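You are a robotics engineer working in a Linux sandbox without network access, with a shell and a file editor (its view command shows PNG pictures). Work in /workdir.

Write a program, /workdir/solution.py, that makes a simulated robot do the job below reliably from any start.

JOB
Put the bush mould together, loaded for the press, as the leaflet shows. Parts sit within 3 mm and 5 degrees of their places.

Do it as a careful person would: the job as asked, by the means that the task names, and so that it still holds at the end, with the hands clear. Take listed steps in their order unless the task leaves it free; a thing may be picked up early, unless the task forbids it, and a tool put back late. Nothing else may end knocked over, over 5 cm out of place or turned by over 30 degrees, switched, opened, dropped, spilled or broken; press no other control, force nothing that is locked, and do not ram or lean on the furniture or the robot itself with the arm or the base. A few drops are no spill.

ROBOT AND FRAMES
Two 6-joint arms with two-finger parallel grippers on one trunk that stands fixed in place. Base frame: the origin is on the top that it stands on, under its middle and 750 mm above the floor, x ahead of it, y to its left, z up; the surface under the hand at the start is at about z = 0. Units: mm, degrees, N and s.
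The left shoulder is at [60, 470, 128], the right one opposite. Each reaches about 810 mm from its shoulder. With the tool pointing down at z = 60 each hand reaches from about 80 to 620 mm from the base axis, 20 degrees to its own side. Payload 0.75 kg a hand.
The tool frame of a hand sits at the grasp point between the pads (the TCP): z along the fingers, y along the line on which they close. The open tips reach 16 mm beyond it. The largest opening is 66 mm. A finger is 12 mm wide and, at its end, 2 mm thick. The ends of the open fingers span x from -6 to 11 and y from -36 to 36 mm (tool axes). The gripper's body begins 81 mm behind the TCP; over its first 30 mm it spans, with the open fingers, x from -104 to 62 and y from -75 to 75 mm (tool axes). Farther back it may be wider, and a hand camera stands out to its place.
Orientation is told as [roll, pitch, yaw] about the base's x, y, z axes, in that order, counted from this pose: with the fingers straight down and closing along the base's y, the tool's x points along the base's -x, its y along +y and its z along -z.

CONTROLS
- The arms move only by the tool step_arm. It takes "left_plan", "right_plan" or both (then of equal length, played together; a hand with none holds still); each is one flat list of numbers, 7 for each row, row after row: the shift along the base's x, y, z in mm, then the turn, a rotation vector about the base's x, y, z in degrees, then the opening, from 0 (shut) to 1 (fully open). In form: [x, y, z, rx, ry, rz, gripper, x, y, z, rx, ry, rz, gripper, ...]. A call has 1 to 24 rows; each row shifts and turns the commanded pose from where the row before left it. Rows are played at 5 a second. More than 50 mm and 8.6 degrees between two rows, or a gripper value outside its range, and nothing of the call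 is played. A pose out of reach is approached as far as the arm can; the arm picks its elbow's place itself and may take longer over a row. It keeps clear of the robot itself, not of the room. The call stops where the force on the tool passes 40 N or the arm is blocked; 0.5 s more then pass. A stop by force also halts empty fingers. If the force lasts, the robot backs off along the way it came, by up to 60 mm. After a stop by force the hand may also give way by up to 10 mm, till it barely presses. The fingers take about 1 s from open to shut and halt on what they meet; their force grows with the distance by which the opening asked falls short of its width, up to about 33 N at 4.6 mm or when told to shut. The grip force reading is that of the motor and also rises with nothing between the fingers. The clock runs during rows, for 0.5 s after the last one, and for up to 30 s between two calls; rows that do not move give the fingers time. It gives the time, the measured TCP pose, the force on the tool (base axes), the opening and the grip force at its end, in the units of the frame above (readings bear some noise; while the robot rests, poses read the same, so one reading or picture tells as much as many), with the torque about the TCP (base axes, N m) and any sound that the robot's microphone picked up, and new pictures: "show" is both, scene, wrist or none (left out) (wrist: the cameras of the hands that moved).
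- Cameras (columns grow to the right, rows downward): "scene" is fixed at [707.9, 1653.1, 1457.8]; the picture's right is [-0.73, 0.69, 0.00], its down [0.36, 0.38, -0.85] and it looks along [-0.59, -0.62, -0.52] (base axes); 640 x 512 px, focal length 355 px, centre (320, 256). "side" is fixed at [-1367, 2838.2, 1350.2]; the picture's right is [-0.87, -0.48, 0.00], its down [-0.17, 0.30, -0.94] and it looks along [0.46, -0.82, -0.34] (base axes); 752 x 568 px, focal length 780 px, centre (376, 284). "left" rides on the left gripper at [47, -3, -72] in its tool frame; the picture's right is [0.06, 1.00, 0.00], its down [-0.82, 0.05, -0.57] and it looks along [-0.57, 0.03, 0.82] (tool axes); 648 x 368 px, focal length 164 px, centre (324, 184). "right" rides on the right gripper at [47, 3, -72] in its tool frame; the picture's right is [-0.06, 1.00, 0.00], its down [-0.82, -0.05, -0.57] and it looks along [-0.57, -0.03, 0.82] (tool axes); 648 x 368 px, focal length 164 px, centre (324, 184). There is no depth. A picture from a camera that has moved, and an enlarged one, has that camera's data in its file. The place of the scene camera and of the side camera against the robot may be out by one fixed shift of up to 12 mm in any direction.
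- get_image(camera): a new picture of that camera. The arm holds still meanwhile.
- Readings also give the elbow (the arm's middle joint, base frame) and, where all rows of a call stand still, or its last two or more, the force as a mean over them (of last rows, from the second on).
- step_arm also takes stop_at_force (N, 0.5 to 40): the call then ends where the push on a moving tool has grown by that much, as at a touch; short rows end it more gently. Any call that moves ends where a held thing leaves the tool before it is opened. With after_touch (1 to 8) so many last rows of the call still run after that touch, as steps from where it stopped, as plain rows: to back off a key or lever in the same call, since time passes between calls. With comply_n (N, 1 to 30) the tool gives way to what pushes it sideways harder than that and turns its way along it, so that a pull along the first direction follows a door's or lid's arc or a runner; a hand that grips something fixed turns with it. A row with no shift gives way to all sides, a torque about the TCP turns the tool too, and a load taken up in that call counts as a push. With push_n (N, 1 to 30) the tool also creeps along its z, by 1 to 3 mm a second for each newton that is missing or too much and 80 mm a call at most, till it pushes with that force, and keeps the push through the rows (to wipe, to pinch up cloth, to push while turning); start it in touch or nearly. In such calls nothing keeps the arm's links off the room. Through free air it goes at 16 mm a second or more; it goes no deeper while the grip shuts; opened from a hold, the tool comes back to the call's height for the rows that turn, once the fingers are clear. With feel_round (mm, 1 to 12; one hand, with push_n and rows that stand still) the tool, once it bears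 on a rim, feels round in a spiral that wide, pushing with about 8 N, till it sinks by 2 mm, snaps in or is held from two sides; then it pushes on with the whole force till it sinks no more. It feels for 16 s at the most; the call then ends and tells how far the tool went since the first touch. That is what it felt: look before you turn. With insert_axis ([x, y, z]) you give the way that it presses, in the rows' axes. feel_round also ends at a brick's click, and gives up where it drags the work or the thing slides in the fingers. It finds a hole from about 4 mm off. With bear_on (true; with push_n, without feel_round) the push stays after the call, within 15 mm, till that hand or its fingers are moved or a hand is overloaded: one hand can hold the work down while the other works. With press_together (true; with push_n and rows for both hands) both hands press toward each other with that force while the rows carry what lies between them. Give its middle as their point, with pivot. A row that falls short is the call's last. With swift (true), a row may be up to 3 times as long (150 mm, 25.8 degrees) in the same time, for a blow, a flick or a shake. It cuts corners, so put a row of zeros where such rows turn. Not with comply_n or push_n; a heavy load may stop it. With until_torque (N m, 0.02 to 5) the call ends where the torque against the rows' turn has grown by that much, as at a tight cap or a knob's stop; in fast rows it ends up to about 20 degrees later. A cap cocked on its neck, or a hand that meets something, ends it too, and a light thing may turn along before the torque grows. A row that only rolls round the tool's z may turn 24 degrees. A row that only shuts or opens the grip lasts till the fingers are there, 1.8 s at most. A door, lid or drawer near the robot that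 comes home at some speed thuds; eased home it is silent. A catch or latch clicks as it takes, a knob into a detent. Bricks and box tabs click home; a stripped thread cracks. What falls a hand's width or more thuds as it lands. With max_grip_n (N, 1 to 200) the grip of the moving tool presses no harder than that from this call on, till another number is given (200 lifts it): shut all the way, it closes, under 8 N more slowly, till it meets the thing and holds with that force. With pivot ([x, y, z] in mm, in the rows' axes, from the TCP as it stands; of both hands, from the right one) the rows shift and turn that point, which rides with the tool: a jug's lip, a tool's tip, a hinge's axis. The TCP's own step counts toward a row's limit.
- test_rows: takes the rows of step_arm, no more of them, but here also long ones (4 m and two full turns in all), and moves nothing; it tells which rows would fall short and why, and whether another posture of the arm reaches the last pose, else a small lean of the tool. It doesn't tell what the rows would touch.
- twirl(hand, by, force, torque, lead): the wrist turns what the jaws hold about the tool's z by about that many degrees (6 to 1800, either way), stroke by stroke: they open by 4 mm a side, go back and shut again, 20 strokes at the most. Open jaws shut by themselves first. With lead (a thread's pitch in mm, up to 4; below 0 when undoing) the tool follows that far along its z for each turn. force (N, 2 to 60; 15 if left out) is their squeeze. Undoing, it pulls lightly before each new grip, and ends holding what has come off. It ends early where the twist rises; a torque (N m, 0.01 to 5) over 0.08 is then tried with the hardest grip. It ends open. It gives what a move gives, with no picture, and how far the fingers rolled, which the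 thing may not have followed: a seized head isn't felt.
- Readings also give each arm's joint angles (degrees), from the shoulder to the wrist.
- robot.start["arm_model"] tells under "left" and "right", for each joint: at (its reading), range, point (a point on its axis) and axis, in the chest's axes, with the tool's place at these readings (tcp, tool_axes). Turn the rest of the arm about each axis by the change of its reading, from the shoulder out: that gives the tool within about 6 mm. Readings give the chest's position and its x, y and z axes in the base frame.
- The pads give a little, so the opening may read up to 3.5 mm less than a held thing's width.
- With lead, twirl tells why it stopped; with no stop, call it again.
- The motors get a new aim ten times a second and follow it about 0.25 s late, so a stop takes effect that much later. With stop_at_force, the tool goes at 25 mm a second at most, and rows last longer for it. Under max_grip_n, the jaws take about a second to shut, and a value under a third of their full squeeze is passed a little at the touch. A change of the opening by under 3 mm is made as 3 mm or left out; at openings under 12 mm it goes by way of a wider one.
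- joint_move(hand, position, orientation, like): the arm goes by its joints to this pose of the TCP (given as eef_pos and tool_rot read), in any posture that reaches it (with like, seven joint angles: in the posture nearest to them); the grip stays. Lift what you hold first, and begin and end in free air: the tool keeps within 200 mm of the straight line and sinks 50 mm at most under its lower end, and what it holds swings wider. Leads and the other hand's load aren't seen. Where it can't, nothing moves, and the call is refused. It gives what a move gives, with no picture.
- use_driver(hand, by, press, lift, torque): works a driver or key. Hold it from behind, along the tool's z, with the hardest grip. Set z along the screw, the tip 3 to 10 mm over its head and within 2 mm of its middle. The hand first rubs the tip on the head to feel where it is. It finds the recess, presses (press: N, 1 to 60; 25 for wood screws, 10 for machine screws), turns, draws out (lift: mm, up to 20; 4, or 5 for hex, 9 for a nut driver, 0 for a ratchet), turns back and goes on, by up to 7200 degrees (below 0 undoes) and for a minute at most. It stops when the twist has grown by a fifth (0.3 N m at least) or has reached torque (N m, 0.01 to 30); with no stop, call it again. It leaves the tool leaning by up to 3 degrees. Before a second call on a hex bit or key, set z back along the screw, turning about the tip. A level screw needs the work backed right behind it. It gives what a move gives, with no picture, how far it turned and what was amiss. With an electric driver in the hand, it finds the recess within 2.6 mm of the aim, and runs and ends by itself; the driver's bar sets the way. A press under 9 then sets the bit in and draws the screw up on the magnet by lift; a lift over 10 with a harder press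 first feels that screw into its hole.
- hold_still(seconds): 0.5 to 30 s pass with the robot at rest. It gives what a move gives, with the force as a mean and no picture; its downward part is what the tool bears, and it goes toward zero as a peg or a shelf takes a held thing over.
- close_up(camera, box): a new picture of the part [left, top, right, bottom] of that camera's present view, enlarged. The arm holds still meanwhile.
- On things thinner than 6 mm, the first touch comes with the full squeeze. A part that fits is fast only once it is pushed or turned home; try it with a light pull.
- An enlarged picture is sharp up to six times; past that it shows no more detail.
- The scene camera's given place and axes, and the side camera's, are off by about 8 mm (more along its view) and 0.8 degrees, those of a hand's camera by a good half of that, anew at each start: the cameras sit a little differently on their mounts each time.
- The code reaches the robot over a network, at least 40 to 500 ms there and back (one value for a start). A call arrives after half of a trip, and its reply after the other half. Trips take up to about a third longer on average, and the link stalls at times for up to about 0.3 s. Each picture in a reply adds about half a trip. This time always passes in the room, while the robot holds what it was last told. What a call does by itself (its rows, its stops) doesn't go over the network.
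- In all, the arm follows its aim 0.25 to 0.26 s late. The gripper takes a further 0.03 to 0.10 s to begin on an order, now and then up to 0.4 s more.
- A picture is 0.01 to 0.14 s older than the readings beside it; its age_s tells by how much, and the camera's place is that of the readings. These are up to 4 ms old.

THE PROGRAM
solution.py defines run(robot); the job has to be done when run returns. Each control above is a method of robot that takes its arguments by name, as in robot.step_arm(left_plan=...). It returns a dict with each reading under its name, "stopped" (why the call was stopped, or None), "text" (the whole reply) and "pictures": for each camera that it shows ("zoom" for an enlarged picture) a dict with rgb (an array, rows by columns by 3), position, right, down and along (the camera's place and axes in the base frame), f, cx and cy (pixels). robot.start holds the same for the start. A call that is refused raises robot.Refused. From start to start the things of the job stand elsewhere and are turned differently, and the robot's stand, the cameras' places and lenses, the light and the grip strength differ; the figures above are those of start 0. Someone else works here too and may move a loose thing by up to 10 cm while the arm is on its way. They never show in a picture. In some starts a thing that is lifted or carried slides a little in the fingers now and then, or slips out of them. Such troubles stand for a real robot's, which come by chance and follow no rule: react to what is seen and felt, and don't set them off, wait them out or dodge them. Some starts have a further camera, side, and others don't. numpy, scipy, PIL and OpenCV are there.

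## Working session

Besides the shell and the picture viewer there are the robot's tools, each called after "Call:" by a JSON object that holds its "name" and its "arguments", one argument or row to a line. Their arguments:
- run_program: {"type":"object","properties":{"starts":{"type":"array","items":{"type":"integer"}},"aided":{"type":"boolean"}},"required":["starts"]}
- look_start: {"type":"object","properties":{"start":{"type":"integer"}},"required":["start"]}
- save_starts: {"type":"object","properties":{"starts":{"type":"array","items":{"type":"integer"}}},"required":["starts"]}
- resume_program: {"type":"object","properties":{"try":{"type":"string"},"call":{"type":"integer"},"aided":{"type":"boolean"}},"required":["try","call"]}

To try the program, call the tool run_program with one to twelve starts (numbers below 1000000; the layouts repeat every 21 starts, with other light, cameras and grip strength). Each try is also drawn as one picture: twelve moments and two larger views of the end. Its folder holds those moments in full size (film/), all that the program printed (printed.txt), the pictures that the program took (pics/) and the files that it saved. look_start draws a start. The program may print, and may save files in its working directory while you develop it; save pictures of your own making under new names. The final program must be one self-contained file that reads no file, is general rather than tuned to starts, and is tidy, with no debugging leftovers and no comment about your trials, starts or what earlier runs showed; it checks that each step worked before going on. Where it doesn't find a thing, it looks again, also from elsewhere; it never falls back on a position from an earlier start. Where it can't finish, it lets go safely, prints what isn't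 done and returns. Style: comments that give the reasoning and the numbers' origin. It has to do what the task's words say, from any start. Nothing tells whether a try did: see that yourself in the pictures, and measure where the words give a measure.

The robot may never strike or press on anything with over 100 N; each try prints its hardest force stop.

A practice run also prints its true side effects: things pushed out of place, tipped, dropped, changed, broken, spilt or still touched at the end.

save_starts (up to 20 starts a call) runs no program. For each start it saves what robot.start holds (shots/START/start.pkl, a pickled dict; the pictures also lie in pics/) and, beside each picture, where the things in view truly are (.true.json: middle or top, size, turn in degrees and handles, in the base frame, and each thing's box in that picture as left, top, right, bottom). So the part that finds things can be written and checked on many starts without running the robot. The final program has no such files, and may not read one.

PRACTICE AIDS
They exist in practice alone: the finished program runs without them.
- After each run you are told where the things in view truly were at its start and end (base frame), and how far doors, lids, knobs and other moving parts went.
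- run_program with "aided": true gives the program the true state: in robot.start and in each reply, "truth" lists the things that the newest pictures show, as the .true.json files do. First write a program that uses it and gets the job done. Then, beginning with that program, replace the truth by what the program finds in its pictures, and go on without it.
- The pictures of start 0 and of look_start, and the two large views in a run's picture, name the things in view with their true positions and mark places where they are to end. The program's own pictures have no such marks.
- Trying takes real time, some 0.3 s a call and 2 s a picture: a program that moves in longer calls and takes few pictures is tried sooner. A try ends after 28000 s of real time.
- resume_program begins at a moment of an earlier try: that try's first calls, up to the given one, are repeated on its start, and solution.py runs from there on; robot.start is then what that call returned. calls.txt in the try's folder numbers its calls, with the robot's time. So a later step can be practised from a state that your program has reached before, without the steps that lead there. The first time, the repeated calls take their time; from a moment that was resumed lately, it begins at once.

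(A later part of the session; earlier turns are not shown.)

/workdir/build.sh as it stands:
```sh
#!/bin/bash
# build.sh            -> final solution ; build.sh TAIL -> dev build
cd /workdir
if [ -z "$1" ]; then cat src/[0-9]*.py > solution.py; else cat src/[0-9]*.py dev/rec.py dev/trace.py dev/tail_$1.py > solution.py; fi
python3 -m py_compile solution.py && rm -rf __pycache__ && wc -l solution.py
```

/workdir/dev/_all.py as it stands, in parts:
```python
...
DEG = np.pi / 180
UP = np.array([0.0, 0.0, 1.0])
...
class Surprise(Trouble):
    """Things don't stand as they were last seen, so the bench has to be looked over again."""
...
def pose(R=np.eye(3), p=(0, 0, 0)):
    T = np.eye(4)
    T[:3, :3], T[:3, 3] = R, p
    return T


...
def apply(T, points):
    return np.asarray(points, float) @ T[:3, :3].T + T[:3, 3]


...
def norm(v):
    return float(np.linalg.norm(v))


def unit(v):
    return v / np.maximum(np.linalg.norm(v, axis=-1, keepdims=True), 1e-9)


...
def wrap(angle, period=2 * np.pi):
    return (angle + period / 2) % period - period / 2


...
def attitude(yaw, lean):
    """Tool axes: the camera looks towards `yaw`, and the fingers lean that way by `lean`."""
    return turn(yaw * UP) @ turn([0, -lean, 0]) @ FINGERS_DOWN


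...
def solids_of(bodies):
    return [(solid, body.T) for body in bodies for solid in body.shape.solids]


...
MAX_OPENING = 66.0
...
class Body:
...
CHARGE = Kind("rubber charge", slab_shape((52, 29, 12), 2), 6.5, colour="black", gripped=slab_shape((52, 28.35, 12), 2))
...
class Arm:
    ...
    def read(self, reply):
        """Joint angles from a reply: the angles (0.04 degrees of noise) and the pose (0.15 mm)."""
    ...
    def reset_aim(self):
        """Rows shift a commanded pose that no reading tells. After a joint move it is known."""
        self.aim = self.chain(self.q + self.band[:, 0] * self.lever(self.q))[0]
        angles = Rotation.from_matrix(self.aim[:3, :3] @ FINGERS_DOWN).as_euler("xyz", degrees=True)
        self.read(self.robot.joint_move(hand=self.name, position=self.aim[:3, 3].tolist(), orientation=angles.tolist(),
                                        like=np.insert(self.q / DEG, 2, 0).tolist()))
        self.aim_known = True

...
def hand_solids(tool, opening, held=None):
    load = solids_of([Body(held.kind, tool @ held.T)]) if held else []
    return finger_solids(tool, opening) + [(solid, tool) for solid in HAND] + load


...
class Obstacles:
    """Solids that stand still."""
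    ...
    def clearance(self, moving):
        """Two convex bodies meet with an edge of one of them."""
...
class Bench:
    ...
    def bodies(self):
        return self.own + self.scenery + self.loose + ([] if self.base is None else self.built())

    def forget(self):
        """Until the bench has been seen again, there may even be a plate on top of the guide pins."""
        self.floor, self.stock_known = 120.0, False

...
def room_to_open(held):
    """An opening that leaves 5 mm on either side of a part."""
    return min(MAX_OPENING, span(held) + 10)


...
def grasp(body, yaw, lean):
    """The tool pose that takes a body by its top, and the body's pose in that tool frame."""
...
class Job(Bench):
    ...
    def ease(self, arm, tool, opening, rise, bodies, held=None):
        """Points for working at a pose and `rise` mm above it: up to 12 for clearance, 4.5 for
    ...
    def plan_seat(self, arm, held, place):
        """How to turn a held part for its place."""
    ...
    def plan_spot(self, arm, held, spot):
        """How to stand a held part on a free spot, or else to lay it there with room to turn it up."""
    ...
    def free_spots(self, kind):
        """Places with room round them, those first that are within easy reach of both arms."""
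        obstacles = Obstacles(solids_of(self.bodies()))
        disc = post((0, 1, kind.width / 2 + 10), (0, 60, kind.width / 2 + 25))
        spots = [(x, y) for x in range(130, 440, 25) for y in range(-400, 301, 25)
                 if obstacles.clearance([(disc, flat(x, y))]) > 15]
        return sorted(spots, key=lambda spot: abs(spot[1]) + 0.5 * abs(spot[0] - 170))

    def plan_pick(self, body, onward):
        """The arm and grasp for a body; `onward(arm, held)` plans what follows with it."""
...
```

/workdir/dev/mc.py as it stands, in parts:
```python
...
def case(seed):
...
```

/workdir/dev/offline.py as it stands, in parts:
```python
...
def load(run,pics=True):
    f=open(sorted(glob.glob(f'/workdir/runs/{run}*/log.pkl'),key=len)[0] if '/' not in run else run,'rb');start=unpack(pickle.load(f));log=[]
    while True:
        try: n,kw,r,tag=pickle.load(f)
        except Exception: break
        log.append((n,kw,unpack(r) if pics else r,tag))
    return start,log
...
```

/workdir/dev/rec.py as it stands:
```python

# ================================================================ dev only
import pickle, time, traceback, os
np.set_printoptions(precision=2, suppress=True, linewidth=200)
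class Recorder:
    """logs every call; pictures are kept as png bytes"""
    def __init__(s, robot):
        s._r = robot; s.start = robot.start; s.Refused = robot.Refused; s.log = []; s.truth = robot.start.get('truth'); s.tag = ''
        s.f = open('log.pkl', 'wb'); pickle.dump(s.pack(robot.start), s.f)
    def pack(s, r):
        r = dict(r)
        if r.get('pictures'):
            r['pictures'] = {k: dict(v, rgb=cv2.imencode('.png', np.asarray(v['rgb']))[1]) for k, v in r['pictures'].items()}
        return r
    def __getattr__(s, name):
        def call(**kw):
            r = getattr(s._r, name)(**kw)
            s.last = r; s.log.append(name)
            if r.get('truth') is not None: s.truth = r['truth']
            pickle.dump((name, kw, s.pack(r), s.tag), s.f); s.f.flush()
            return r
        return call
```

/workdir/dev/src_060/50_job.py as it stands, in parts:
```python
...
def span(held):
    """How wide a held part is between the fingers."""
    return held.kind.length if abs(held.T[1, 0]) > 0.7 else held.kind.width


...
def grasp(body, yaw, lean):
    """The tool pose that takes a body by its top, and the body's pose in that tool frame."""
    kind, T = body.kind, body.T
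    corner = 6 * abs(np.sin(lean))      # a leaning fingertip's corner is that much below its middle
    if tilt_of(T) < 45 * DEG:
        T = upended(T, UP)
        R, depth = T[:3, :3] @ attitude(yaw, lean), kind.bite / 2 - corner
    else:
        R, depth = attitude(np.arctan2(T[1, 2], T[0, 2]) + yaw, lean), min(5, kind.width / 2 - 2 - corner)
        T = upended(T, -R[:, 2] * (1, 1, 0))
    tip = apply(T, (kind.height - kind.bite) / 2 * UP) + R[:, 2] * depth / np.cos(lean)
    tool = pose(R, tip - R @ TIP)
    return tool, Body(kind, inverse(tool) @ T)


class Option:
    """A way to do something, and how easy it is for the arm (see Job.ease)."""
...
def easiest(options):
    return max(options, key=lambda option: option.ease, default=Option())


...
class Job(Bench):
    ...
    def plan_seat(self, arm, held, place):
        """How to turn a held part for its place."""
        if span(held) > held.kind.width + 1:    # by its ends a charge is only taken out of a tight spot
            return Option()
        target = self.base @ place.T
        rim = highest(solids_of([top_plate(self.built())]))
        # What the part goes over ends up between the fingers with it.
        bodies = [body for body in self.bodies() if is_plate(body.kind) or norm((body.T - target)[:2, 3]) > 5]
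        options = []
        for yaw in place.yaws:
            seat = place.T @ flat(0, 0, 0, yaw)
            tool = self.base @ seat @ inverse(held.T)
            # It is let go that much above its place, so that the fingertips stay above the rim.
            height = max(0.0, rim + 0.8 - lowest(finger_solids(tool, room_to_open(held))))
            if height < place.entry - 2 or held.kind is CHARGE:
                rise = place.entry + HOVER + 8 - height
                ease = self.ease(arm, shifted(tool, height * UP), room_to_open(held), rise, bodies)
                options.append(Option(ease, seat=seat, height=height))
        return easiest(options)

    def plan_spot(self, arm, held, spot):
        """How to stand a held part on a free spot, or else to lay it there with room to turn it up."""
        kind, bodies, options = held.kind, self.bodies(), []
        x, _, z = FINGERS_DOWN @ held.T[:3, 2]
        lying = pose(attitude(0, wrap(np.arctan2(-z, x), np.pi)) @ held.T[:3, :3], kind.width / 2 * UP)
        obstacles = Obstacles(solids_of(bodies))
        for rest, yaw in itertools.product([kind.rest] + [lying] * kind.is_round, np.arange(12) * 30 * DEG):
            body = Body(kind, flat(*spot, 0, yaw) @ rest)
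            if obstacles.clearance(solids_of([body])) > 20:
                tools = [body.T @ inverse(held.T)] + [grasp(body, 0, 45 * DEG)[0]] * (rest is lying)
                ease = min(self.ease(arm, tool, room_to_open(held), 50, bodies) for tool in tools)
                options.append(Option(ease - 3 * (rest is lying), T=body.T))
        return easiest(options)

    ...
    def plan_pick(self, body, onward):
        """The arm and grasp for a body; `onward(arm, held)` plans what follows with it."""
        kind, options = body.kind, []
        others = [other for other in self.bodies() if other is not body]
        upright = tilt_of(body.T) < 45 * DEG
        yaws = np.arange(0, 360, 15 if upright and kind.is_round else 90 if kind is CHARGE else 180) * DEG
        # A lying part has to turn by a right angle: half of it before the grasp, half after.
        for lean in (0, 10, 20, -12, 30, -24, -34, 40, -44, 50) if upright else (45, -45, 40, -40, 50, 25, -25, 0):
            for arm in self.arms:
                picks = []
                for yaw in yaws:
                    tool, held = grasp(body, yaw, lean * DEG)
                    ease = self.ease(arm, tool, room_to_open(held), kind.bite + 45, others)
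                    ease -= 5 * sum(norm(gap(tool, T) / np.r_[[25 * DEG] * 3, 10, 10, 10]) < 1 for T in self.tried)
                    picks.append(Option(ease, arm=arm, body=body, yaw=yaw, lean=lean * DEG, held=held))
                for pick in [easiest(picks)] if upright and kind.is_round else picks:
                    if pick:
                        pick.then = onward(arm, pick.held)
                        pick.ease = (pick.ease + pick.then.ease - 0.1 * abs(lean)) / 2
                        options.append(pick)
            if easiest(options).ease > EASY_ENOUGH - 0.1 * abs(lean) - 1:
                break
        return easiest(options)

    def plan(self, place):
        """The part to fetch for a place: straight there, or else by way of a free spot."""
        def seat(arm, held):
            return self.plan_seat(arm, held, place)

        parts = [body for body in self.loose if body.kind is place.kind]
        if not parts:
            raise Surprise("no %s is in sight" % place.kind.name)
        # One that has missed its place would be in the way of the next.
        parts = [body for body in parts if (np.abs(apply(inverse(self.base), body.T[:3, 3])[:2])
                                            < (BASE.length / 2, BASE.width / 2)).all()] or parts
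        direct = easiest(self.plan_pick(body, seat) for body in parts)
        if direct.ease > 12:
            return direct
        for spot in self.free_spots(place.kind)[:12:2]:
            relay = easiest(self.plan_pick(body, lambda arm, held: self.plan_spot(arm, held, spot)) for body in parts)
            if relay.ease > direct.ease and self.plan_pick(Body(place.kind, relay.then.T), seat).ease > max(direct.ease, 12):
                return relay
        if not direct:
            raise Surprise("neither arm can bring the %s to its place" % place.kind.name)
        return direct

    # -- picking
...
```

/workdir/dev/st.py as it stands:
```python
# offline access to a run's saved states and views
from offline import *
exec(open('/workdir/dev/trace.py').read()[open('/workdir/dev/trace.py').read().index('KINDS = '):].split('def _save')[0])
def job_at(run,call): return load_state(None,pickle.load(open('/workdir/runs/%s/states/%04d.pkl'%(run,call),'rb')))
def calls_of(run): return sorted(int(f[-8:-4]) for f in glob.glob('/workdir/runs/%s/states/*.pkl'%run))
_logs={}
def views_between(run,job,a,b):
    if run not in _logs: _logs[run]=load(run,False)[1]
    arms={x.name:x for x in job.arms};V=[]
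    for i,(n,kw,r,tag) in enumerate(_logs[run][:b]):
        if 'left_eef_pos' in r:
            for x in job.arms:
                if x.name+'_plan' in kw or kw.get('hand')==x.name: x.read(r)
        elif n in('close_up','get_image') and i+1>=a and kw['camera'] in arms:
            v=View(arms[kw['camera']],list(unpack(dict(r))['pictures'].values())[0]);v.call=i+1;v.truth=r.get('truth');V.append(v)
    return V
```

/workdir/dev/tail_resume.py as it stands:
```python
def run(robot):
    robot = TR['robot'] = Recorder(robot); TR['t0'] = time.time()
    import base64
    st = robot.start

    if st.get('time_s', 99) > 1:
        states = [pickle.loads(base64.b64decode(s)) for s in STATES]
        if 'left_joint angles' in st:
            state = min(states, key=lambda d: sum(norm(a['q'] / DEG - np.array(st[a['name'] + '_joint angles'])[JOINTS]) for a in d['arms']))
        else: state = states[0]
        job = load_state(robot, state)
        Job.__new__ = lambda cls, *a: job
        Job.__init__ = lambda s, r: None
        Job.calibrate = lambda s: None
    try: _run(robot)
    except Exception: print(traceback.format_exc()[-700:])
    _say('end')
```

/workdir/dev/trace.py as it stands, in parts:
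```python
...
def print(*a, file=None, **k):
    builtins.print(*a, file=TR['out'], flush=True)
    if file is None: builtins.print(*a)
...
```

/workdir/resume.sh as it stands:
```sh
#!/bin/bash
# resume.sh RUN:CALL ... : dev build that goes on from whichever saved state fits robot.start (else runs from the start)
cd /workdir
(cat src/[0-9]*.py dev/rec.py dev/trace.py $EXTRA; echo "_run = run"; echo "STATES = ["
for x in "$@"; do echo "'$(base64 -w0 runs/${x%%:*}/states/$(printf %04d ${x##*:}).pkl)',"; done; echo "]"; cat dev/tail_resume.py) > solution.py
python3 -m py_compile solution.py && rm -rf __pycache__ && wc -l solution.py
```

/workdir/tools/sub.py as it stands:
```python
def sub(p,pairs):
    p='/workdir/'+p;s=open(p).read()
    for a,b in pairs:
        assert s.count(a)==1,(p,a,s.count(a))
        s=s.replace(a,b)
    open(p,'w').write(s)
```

```bash
cd /workdir/tools; python3 - <<'E'
from sub import sub
sub('src/50_job.py',[
('''    return held.kind.length if abs(held.T[1, 0]) > 0.7 else held.kind.width
''','''    return (held.kind.length, held.kind.width, held.kind.height)[np.argmax(np.abs(held.T[1, :3]))]


def by_its_ends(held):
    """That grasp only serves to take a part out of a tight spot."""
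    return abs(span(held) - held.kind.width) > 1
'''),
('''    tip = apply(T, (kind.height - kind.bite) / 2 * UP) + R[:, 2] * depth / np.cos(lean)
''','''    tip = apply(T, (kind.height - kind.bite) / 2 * UP) + R[:, 2] * depth / np.cos(lean)
    if abs(R[:, 1] @ T[:3, 2]) > 0.7:
        # By its ends: a thin pin may lie along a wall, so the fingertips keep 4 mm back from its axis.
        tip = T[:3, 3] - min(depth, kind.bite - kind.width / 2) * UP - 4 * unit(R[:, 2] * (1, 1, 0))
'''),
('''        if span(held) > held.kind.width + 1:    # by its ends a charge is only taken out of a tight spot
''','''        if by_its_ends(held):
'''),
('''        lying = pose(attitude(0, wrap(np.arctan2(-z, x), np.pi)) @ held.T[:3, :3], kind.width / 2 * UP)
''','''        lean = 0 if by_its_ends(held) else wrap(np.arctan2(-z, x), np.pi)
        lying = pose(attitude(0, lean) @ held.T[:3, :3], kind.width / 2 * UP)
'''),
('''        yaws = np.arange(0, 360, 15 if upright and kind.is_round else 90 if kind is CHARGE else 180) * DEG
''','''        is_short = max(kind.length, kind.height) < MAX_OPENING - 10
        yaws = np.arange(0, 360, 15 if upright and kind.is_round else 90 if is_short else 180) * DEG
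'''),
('(45, -45, 40, -40, 50, 25, -25, 0)','(45, -45, 40, -40, 50, 25, -25, 8, -8)'),
])
E
cd ../dev; time python3 mc.py /tmp/mc0.pkl /tmp/mc1.pkl
```

```text
('cavity plate', False) {'NONE': 1}
('core pin', True) {'NONE': 13, 'relay': 9}
('guide pin', True) {'NONE': 7, 'direct': 3}
('inner tube', True) {'relay': 5, 'NONE': 5}
('outer shell', True) {'relay': 5}
max t 11.8
2 core pin lying [456.0, 38.0] [(0.7, 'pin block'), (25.0, "arm's foot")] 1.6
34 core pin lying [354.0, -42.0] [(1.4, 'mould base'), (12.1, 'pin block')] 2.3
44 core pin lying [317.0, 77.0] [(0.7, 'pin block'), (12.6, 'mould base')] 2.4
46 core pin lying [43.0, -46.0] [(1.1, 'mast'), (14.9, 'pot plate')] 11.8
68 core pin lying [397.0, 206.0] [(2.2, 'inner tube'), (25.0, "arm's foot")] 7.5
70 inner tube lying [91.0, -26.0] [(0.8, 'outer shell'), (25.0, "arm's foot")] 3.3
78 inner tube lying [313.0, 101.0] [(5.2, 'mould base'), (14.6, 'pin block')] 1.7
113 guide pin lying [373.0, 26.0] [(1.1, 'mould base'), (25.0, "arm's foot")] 0.9
142 cavity plate  [190.0, -67.0] [(0.7, 'mould base'), (25.0, "arm's foot")] 1.3
162 guide pin lying [299.0, 128.0] [(0.8, 'mould base'), (13.2, 'pin block')] 0.7
187 core pin lying [429.0, -129.0] [(0.4, 'plunger plate'), (14.4, 'pin block')] 2.1
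211 guide pin lying [450.0, 104.0] [(0.5, 'pin block'), (3.6, 'leaflet')] 0.9
214 guide pin lying [314.0, 32.0] [(1.1, 'mould base'), (25.0, "arm's foot")] 1.2
221 inner tube lying [434.0, 99.0] [(0.9, 'pin block'), (25.0, "arm's foot")] 1.8
233 guide pin lying [398.0, 86.0] [(2.4, 'pin block'), (25.0, "arm's foot")] 1.3
240 inner tube lying [324.0, 125.0] [(6.6, 'mould base'), (15.7, 'outer shell')] 2.5
244 guide pin lying [409.0, 32.0] [(1.2, 'pin block'), (13.5, 'leaflet')] 0.8
246 core pin lying [180.0, 3.0] [(0.5, 'mould base'), (25.0, "arm's foot")] 2.4
250 core pin lying [393.0, -112.0] [(1.0, 'pin block'), (25.0, "arm's foot")] 1.6
281 core pin lying [94.0, -18.0] [(15.7, 'outer shell'), (25.0, "arm's foot")] 9.8
306 guide pin lying [360.0, 48.0] [(0.3, 'pin block'), (8.0, 'mould base')] 1.0
334 inner tube lying [71.0, -17.0] [(9.7, 'outer shell'), (10.7, 'mast')] 2.6
348 core pin lying [420.0, -191.0] [(0.6, 'plunger plate'), (25.0, "arm's foot")] 1.5
356 core pin lying [347.0, -114.0] [(0.4, 'pin block'), (4.7, 'mould base')] 2.1
357 core pin lying [321.0, -67.0] [(3.2, 'pin block'), (25.0, "arm's foot")] 2.3
366 core pin lying [445.0, -28.0] [(0.5, 'pin block'), (25.0, "arm's foot")] 1.4
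real	1m8.239s
user	2m12.240s
sys	0m0.169s
```

```bash
cd /workdir/dev; cat > t51.py <<'E'
from mc import *
for seed in map(int,sys.argv[1:]):
    job,pl,b,d=case(seed); print({k:d[k] for k in ('seed','kind','at','near')}, 'axis',round(np.arctan2(b.T[1,2],b.T[0,2])/DEG),'base',job.base[:2,3].round())
    others=[x for x in job.bodies() if x is not b]; out=[]
    for lean in (45,-45,35,-35,25,-25,15,-15,8,-8):
      for y in (0,90,180,270):
        tool,held=grasp(b,y*DEG,lean*DEG)
        hand=hand_solids(tool,room_to_open(held))
        cl=sorted((round(float(Obstacles(solids_of([o])).clearance(hand)),1),o.kind.name) for o in others)[:2]
        out.append((cl[0][0],lean,y,[round(float(job.ease(a,tool,room_to_open(held),b.kind.bite+45,others)),1) for a in job.arms],cl))
    for o in sorted(out,reverse=True)[:3]: print('   ',*o[1:])
E
python3 t51.py 2 34 44 46 68 78 187 221 240 246 250 281 348 356 357 366
```

```text
{'seed': 2, 'kind': 'core pin', 'at': [456.0, 38.0], 'near': [(0.7, 'pin block'), (25.0, "arm's foot")]} axis -96 base [269.   0.]
    8 270 [-inf, -inf] [(-0.7, 'pin block'), (8.3, 'leaflet')]
    15 270 [-inf, -inf] [(-2.6, 'leaflet'), (1.6, 'pin block')]
    25 0 [-inf, -inf] [(-6.6, 'pin block'), (1.9, 'leaflet')]
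{'seed': 34, 'kind': 'core pin', 'at': [354.0, -42.0], 'near': [(1.4, 'mould base'), (12.1, 'pin block')]} axis -7 base [286. -31.]
    8 180 [-inf, -inf] [(2.4, 'pin block'), (16.2, 'mould base')]
    -8 0 [-inf, -inf] [(2.4, 'pin block'), (16.2, 'mould base')]
    15 180 [-inf, -inf] [(-0.1, 'pin block'), (20.6, 'mould base')]
{'seed': 44, 'kind': 'core pin', 'at': [317.0, 77.0], 'near': [(0.7, 'pin block'), (12.6, 'mould base')]} axis 23 base [238.  19.]
    8 0 [-inf, -inf] [(-1.2, 'mould base'), (7.4, 'guide pin')]
    15 0 [-inf, -inf] [(-4.3, 'guide pin'), (-3.0, 'mould base')]
    8 180 [-inf, -inf] [(-7.3, 'pin block'), (20.1, 'mould base')]
{'seed': 46, 'kind': 'core pin', 'at': [43.0, -46.0], 'near': [(1.1, 'mast'), (14.9, 'pot plate')]} axis -108 base [256.  23.]
    45 270 [9.9, 14.0] [(6.3, 'mast'), (11.8, 'pot plate')]
    -25 90 [13.2, 13.8] [(5.4, 'mast'), (7.9, 'pot plate')]
    35 270 [11.6, 13.2] [(5.3, 'mast'), (10.0, 'pot plate')]
{'seed': 68, 'kind': 'core pin', 'at': [397.0, 206.0], 'near': [(2.2, 'inner tube'), (25.0, "arm's foot")]} axis -60 base [256.  23.]
    8 270 [20.7, -inf] [(16.7, 'inner tube'), (19.0, 'leaflet')]
    8 90 [20.8, -inf] [(15.9, 'inner tube'), (20.6, 'leaflet')]
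    -8 270 [20.7, -inf] [(15.9, 'inner tube'), (20.7, 'outer shell')]
{'seed': 78, 'kind': 'inner tube', 'at': [313.0, 101.0], 'near': [(5.2, 'mould base'), (14.6, 'pin block')]} axis 152 base [253.   5.]
    8 0 [-inf, -inf] [(2.4, 'mould base'), (2.9, 'pin block')]
    -8 180 [-inf, -inf] [(2.4, 'mould base'), (2.9, 'pin block')]
    15 0 [-inf, -inf] [(0.4, 'pin block'), (4.3, 'mould base')]
{'seed': 187, 'kind': 'core pin', 'at': [429.0, -129.0], 'near': [(0.4, 'plunger plate'), (14.4, 'pin block')]} axis 18 base [292.  21.]
    15 270 [-inf, -inf] [(-4.1, 'plunger plate'), (-2.4, 'pin block')]
    -15 90 [-inf, -inf] [(-4.1, 'plunger plate'), (-2.4, 'pin block')]
    25 270 [-inf, -inf] [(-4.4, 'pin block'), (-3.4, 'plunger plate')]
{'seed': 221, 'kind': 'inner tube', 'at': [434.0, 99.0], 'near': [(0.9, 'pin block'), (25.0, "arm's foot")]} axis -100 base [299.  19.]
    15 270 [8.1, -inf] [(3.3, 'pin block'), (9.7, 'leaflet')]
    8 270 [-inf, -inf] [(1.4, 'pin block'), (21.0, 'leaflet')]
    25 270 [-inf, -inf] [(-5.3, 'leaflet'), (6.4, 'pin block')]
{'seed': 240, 'kind': 'inner tube', 'at': [324.0, 125.0], 'near': [(6.6, 'mould base'), (15.7, 'outer shell')]} axis -172 base [308.  -3.]
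    8 90 [-inf, -inf] [(-1.7, 'outer shell'), (6.6, 'mould base')]
    -8 270 [-inf, -inf] [(-1.7, 'outer shell'), (2.4, 'guide pin')]
    15 90 [-inf, -inf] [(-2.2, 'outer shell'), (9.7, 'mould base')]
{'seed': 246, 'kind': 'core pin', 'at': [180.0, 3.0], 'near': [(0.5, 'mould base'), (25.0, "arm's foot")]} axis 69 base [238.  19.]
    35 270 [-inf, -inf] [(1.9, 'mould base'), (3.0, 'mast')]
    25 270 [-inf, -inf] [(0.4, 'mould base'), (24.9, 'mast')]
    -25 90 [-inf, -inf] [(0.4, 'mast'), (0.4, 'mould base')]
{'seed': 250, 'kind': 'core pin', 'at': [393.0, -112.0], 'near': [(1.0, 'pin block'), (25.0, "arm's foot")]} axis 62 base [297. -32.]
    25 270 [-inf, -inf] [(1.2, 'pin block'), (2.1, 'mould base')]
    35 0 [-inf, -inf] [(-1.2, 'guide pin'), (-0.0, 'pin block')]
    25 0 [-inf, -inf] [(-1.2, 'guide pin'), (-1.0, 'pin block')]
{'seed': 281, 'kind': 'core pin', 'at': [94.0, -18.0], 'near': [(15.7, 'outer shell'), (25.0, "arm's foot")]} axis 22 base [256.  23.]
    35 90 [-inf, 16.9] [(18.5, 'outer shell'), (20.1, 'mast')]
    45 90 [-inf, -inf] [(18.1, 'mould base'), (18.3, 'outer shell')]
    25 90 [14.9, 19.6] [(15.4, 'mast'), (18.0, 'outer shell')]
{'seed': 348, 'kind': 'core pin', 'at': [420.0, -191.0], 'near': [(0.6, 'plunger plate'), (25.0, "arm's foot")]} axis -114 base [257.  16.]
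    15 270 [-inf, -inf] [(-3.2, 'plunger plate'), (12.1, 'leaflet')]
    -15 90 [-inf, -inf] [(-3.2, 'plunger plate'), (1.4, 'leaflet')]
    8 270 [-inf, -inf] [(-3.6, 'plunger plate'), (18.5, 'leaflet')]
{'seed': 356, 'kind': 'core pin', 'at': [347.0, -114.0], 'near': [(0.4, 'pin block'), (4.7, 'mould base')]} axis 4 base [265. -50.]
    -8 180 [-inf, -inf] [(-4.0, 'guide pin'), (-3.4, 'mould base')]
    8 180 [-inf, -inf] [(-4.9, 'pin block'), (14.3, 'guide pin')]
    -8 0 [-inf, -inf] [(-4.9, 'pin block'), (20.0, 'mould base')]
{'seed': 357, 'kind': 'core pin', 'at': [321.0, -67.0], 'near': [(3.2, 'pin block'), (25.0, "arm's foot")]} axis 82 base [242.  19.]
    8 270 [-inf, -inf] [(-1.7, 'guide pin'), (0.9, 'pin block')]
    15 0 [-inf, -inf] [(-4.8, 'pin block'), (-0.1, 'guide pin')]
    -15 180 [-inf, -inf] [(-4.8, 'pin block'), (0.3, 'guide pin')]
{'seed': 366, 'kind': 'core pin', 'at': [445.0, -28.0], 'near': [(0.5, 'pin block'), (25.0, "arm's foot")]} axis -30 base [265. -50.]
    8 180 [-inf, -inf] [(10.9, 'pin block'), (13.4, 'leaflet')]
    15 180 [-inf, -inf] [(3.5, 'leaflet'), (13.0, 'pin block')]
    25 270 [-inf, -inf] [(-6.7, 'pin block'), (-1.7, 'leaflet')]
```

```bash
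cd /workdir/dev; cat > t52.py <<'E'
from mc import *
for seed in map(int,sys.argv[1:]):
    job,pl,b,d=case(seed); print({k:d[k] for k in ('seed','kind','at','near')},'base',job.base[:2,3].round(),pl.T[0,3])
    seat=lambda arm,held: job.plan_seat(arm,held,pl)
    S=job.free_spots(b.kind); print(len(S))
    for spot in S[:12:2]+S[12:60:6]:
        r=job.plan_pick(b,lambda arm,held: job.plan_spot(arm,held,spot))
        if r:
            n=job.plan_pick(Body(b.kind,r.then.T),seat); print('  ',spot,round(r.ease,1),r.arm.name,round(r.lean/DEG),round(r.yaw/DEG),round(r.then.ease,1),'axis',round(np.arctan2(r.then.T[1,2],r.then.T[0,2])/DEG),'->',round(n.ease,1))
        else: print('  ',spot,'none')
E
python3 t52.py 68 281 221
```

```text
{'seed': 68, 'kind': 'core pin', 'at': [397.0, 206.0], 'near': [(2.2, 'inner tube'), (25.0, "arm's foot")]} base [256.  23.] 47.0
85
   (155, -25) none
   (130, -50) none
   (130, -75) none
   (155, 100) 13.2 left 25 90 9.6 axis 0 -> -inf
   (180, 125) none
   (155, 125) none
   (180, 150) 15.5 left -8 90 10.8 axis -30 -> 14.7
   (330, -100) none
   (305, -150) none
   (355, 150) none
   (355, -175) none
   (130, 275) 17.7 left 8 90 15.5 axis 180 -> 17.9
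   (130, 300) 18.2 left -8 90 16.3 axis 30 -> 17.5
   (280, -300) none
{'seed': 281, 'kind': 'core pin', 'at': [94.0, -18.0], 'near': [(15.7, 'outer shell'), (25.0, "arm's foot")]} base [256.  23.] -47.0
88
   (155, -25) none
   (130, -50) none
   (130, -75) none
   (155, 100) 11.0 left 25 90 9.6 axis 0 -> -inf
   (180, 125) none
   (155, 125) none
   (180, 150) 11.6 left 25 90 10.8 axis -30 -> 14.7
   (330, -100) 13.7 right 25 90 10.4 axis 90 -> 14.4
   (305, -150) 11.9 right 25 90 6.7 axis 90 -> 15.2
   (355, 150) none
   (355, -175) none
   (205, 275) 14.6 left 25 90 16.8 axis 30 -> 17.8
   (255, 275) 14.4 left -25 270 17.1 axis -150 -> 17.8
   (305, -275) 13.7 right 25 90 10.3 axis 90 -> 17.4
{'seed': 221, 'kind': 'inner tube', 'at': [434.0, 99.0], 'near': [(0.9, 'pin block'), (25.0, "arm's foot")]} base [299.  19.] -47.0
74
   (130, 25) none
   (130, 75) none
   (205, -100) none
   (180, 125) none
   (205, -125) none
   (130, 125) none
   (155, 150) none
   (205, -200) none
   (330, 175) none
   (230, -250) none
   (355, 200) none
   (230, -275) none
   (205, -300) none
   (230, -300) none
```

```bash
cd /workdir/tools; python3 - <<'E'
from sub import sub
sub('src/50_job.py',[
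('''        for lean in (0, 10, 20, -12, 30, -24, -34, 40, -44, 50) if upright else (45, -45, 40, -40, 50, 25, -25, 8, -8):
''','''        for lean in ((0, 10, 20, -12, 30, -24, -34, 40, -44, 50) if upright else
                     (45, -45, 40, -40, 50, 33, -33, 25, -25, 16, -16, 8, -8)):
'''),
('''    def plan(self, place):
        """The part to fetch for a place: straight there, or else by way of a free spot."""
        def seat(arm, held):
            return self.plan_seat(arm, held, place)

        parts = [body for body in self.loose if body.kind is place.kind]
''','''    def plan_moves(self, parts):
        """Ways to move one of `parts` to a free spot: the handiest spots first, then fewer of the others."""
        spots = self.free_spots(parts[0].kind)
        for spot in spots[:12:2] + spots[12::6]:
            yield easiest(self.plan_pick(body, lambda arm, held: self.plan_spot(arm, held, spot)) for body in parts)

    def plan_fetch(self, parts, place):
        """How to bring one of `parts` to a place: straight there, or else by way of a free spot."""
        def seat(arm, held):
            return self.plan_seat(arm, held, place)

        direct = easiest(self.plan_pick(body, seat) for body in parts)
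        if direct.ease <= 12:
            for move in self.plan_moves(parts):
                if move.ease > direct.ease and self.plan_pick(Body(place.kind, move.then.T), seat).ease > 12:
                    return move
        return direct

    def plan_clearing(self, parts, place):
        """How to move aside a loose neighbour that keeps the hand from `parts`."""
        for other in sorted(self.loose, key=lambda body: min(norm((body.T - part.T)[:2, 3]) for part in parts))[:5]:
            self.loose.remove(other)
            helps = other not in parts and self.plan_fetch(parts, place)
            self.loose.append(other)
            for move in self.plan_moves([other]) if helps else ():
                if move:
                    return move
        return Option()

    def plan(self, place):
        """What to pick up next for a place, and what to do with it."""
        parts = [body for body in self.loose if body.kind is place.kind]
'''),
('''        direct = easiest(self.plan_pick(body, seat) for body in parts)
        if direct.ease > 12:
            return direct
        for spot in self.free_spots(place.kind)[:12:2]:
            relay = easiest(self.plan_pick(body, lambda arm, held: self.plan_spot(arm, held, spot)) for body in parts)
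            if relay.ease > direct.ease and self.plan_pick(Body(place.kind, relay.then.T), seat).ease > max(direct.ease, 12):
                return relay
        if not direct:
            raise Surprise("neither arm can bring the %s to its place" % place.kind.name)
        return direct
''','''        plan = self.plan_fetch(parts, place) or self.plan_clearing(parts, place)
        if not plan:
            raise Surprise("neither arm can bring the %s to its place" % place.kind.name)
        return plan
'''),
])
E
cd ../dev; time python3 mc.py /tmp/mc1.pkl /tmp/mc2.pkl; python3 -c "
import pickle
for r in pickle.load(open('/tmp/mc2.pkl','rb')): print(r['seed'],r['how'],r.get('ease'),r['t'],end=' | ')"
```

```text
('cavity plate', False) {'NONE': 1}
('core pin', True) {'NONE': 8, 'relay': 3, 'blocker': 2}
('guide pin', True) {'NONE': 7}
('inner tube', True) {'blocker': 3, 'NONE': 1, 'relay': 1}
max t 60.9
2 core pin lying [456.0, 38.0] [(0.7, 'pin block'), (25.0, "arm's foot")] 30.6
34 core pin lying [354.0, -42.0] [(1.4, 'mould base'), (12.1, 'pin block')] 50.0
44 core pin lying [317.0, 77.0] [(0.7, 'pin block'), (12.6, 'mould base')] 39.5
78 inner tube lying [313.0, 101.0] [(5.2, 'mould base'), (14.6, 'pin block')] 33.7
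113 guide pin lying [373.0, 26.0] [(1.1, 'mould base'), (25.0, "arm's foot")] 17.3
142 cavity plate  [190.0, -67.0] [(0.7, 'mould base'), (25.0, "arm's foot")] 15.0
162 guide pin lying [299.0, 128.0] [(0.8, 'mould base'), (13.2, 'pin block')] 11.9
211 guide pin lying [450.0, 104.0] [(0.5, 'pin block'), (3.6, 'leaflet')] 14.5
214 guide pin lying [314.0, 32.0] [(1.1, 'mould base'), (25.0, "arm's foot")] 23.4
233 guide pin lying [398.0, 86.0] [(2.4, 'pin block'), (25.0, "arm's foot")] 16.9
244 guide pin lying [409.0, 32.0] [(1.2, 'pin block'), (13.5, 'leaflet')] 14.8
246 core pin lying [180.0, 3.0] [(0.5, 'mould base'), (25.0, "arm's foot")] 52.5
250 core pin lying [393.0, -112.0] [(1.0, 'pin block'), (25.0, "arm's foot")] 45.6
306 guide pin lying [360.0, 48.0] [(0.3, 'pin block'), (8.0, 'mould base')] 22.4
356 core pin lying [347.0, -114.0] [(0.4, 'pin block'), (4.7, 'mould base')] 54.7
357 core pin lying [321.0, -67.0] [(3.2, 'pin block'), (25.0, "arm's foot")] 60.9
366 core pin lying [445.0, -28.0] [(0.5, 'pin block'), (25.0, "arm's foot")] 35.9
2 NONE None 30.6 | 34 NONE None 50.0 | 44 NONE None 39.5 | 46 relay 10.7 20.5 | 68 relay 15.5 14.6 | 70 blocker 19.1 19.5 | 78 NONE None 33.7 | 113 NONE None 17.3 | 142 NONE None 15.0 | 162 NONE None 11.9 | 187 blocker 21.1 7.2 | 211 NONE None 14.5 | 214 NONE None 23.4 | 221 relay 11.2 1.5 | 233 NONE None 16.9 | 240 blocker 21.1 11.9 | 244 NONE None 14.8 | 246 NONE None 52.5 | 250 NONE None 45.6 | 281 relay 12.5 20.5 | 306 NONE None 22.4 | 334 blocker 21.2 14.7 | 348 blocker 11.6 7.6 | 356 NONE None 54.7 | 357 NONE None 60.9 | 366 NONE None 35.9 | 
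real	5m44.894s
user	10m40.020s
sys	0m0.196s
```

```bash
cd /workdir; ./build.sh job; grep -n "step_arm" runs/061_start422/calls.txt | sed -n 1,3p; cat runs/061_start422/calls.txt | awk 'NR>=225 && NR<=245'
```

```text
2115 solution.py
2:2 4.5 s step_arm
4:4 8.5 s step_arm
5:5 12.2 s step_arm
225 437.9 s close_up
226 440.4 s step_arm
227 440.6 s close_up
228 440.9 s close_up
229 443.6 s step_arm
230 443.8 s close_up
231 444.1 s close_up
232 446.6 s step_arm
233 446.8 s close_up
234 447.1 s close_up
235 449.3 s step_arm
236 449.5 s close_up
237 449.9 s close_up
238 452.5 s step_arm
239 455.4 s step_arm
240 455.6 s close_up
241 455.9 s close_up
242 458.4 s step_arm
243 458.6 s close_up
244 458.9 s close_up
245 461.5 s step_arm
```

Call:
{"name": "run_program", "arguments": {
  "starts": [422,401]
}}

```text
start 422: the program ran to its end; ended at 1067 s after 574 calls; force stops 0; side effects: none; picture: runs/062_start422/film.png
truly, at the start (base frame, mm): mould base middle [297.0, -41.0, 12.0], turned -95.0 degrees; guide pin middle [440.0, 102.0, 50.0], turned -91.0 degrees; guide pin middle [436.0, -106.0, 50.0], turned -91.0 degrees; core pin middle [243.0, 169.0, 20.0], turned 121.0 degrees; inner tube middle [165.0, 200.0, 12.0], turned 11.0 degrees; outer shell middle [150.0, -29.0, 12.0], turned 110.0 degrees; core pin middle [218.0, -17.0, 20.0], turned 61.0 degrees; inner tube middle [172.0, 315.0, 12.0], turned 89.0 degrees; outer shell middle [59.0, 184.0, 12.0], turned -143.0 degrees; core pin middle [424.0, -160.0, 20.0], turned 92.0 degrees; inner tube middle [207.0, 81.0, 12.0], turned 15.0 degrees; outer shell middle [439.0, 193.0, 12.0], turned 89.0 degrees; cavity plate middle [171.0, -194.0, 12.0], turned -79.0 degrees; pot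 plate middle [327.0, -310.0, 10.0], turned -113.0 degrees; rubber charge middle [506.0, 193.0, 6.0], turned -140.0 degrees; rubber charge middle [303.0, 176.0, 6.0], turned -97.0 degrees
truly, at the end (base frame, mm): mould base middle [297.0, -41.0, 12.0], turned -95.0 degrees; guide pin middle [305.0, 45.0, 51.0], turned -120.0 degrees; guide pin middle [290.0, -126.0, 51.0], turned -91.0 degrees; core pin middle [301.0, 6.0, 27.0], turned 89.0 degrees; inner tube middle [301.0, 6.0, 36.0], turned -8.0 degrees; outer shell middle [294.0, -87.0, 36.0], turned 125.0 degrees; core pin middle [293.0, -88.0, 27.0], turned 73.0 degrees; inner tube middle [297.0, -41.0, 36.0], turned 85.0 degrees; outer shell middle [302.0, 6.0, 36.0], turned -152.0 degrees; inner tube middle [293.0, -88.0, 36.0], turned -150.0 degrees; outer shell middle [298.0, -41.0, 36.0], turned 55.0 degrees; cavity plate middle [298.0, -41.0, 36.0], turned -95.0 degrees; pot plate middle [298.0, -41.0, 58.0], turned -95.0 degrees; rubber charge middle [300.0, -12.0, 58.0], turned 85.0 degrees; rubber charge middle [294.0, -69.0, 58.0], turned -96.0 degrees; plunger plate middle [298.0, -40.0, 75.0], turned 85.0 degrees
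Trying again: the right arm was stopped: stopped in row 8 (right hand): the held thing left the tool; the commanded pose is now the measured one.
Trying again: the fingers stand 0.0 mm apart, so they don't hold the guide pin.
The mould is together and loaded.

start 401: the program ran to its end; ended at 1198 s after 557 calls; force stops 0; side effects: none; picture: runs/062_start401/film.png
truly, at the start (base frame, mm): mould base middle [297.0, -41.0, 12.0], turned -95.0 degrees; guide pin middle [440.0, 102.0, 50.0], turned -91.0 degrees; guide pin middle [436.0, -106.0, 50.0], turned -91.0 degrees; core pin middle [243.0, 169.0, 20.0], turned 121.0 degrees; inner tube middle [165.0, 200.0, 12.0], turned 11.0 degrees; outer shell middle [150.0, -29.0, 12.0], turned 110.0 degrees; core pin middle [218.0, -17.0, 20.0], turned 61.0 degrees; inner tube middle [172.0, 315.0, 12.0], turned 89.0 degrees; outer shell middle [59.0, 184.0, 12.0], turned -143.0 degrees; core pin middle [424.0, -160.0, 20.0], turned 92.0 degrees; inner tube middle [207.0, 81.0, 12.0], turned 15.0 degrees; outer shell middle [439.0, 193.0, 12.0], turned 89.0 degrees; cavity plate middle [171.0, -194.0, 12.0], turned -79.0 degrees; pot plate middle [327.0, -310.0, 10.0], turned -113.0 degrees; rubber charge middle [506.0, 193.0, 6.0], turned -140.0 degrees; rubber charge middle [303.0, 176.0, 6.0], turned -97.0 degrees
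truly, at the end (base frame, mm): mould base middle [297.0, -41.0, 12.0], turned -95.0 degrees; guide pin middle [304.0, 45.0, 51.0], turned -122.0 degrees; guide pin middle [290.0, -127.0, 51.0], turned -84.0 degrees; core pin middle [301.0, 6.0, 27.0], turned 90.0 degrees; inner tube middle [297.0, -41.0, 36.0], turned 137.0 degrees; outer shell middle [293.0, -88.0, 36.0], turned 118.0 degrees; core pin middle [297.0, -41.0, 27.0], turned 42.0 degrees; inner tube middle [301.0, 6.0, 36.0], turned 56.0 degrees; outer shell middle [297.0, -42.0, 36.0], turned -112.0 degrees; inner tube middle [293.0, -88.0, 36.0], turned 13.0 degrees; outer shell middle [301.0, 5.0, 36.0], turned 25.0 degrees; cavity plate middle [297.0, -41.0, 36.0], turned -95.0 degrees; pot plate middle [297.0, -41.0, 58.0], turned -95.0 degrees; rubber charge middle [299.0, -12.0, 58.0], turned 85.0 degrees; rubber charge middle [295.0, -69.0, 58.0], turned -94.0 degrees; plunger plate middle [297.0, -41.0, 75.0], turned 85.0 degrees
Trying again: the inner tube isn't where it was.
The mould is together and loaded.
```

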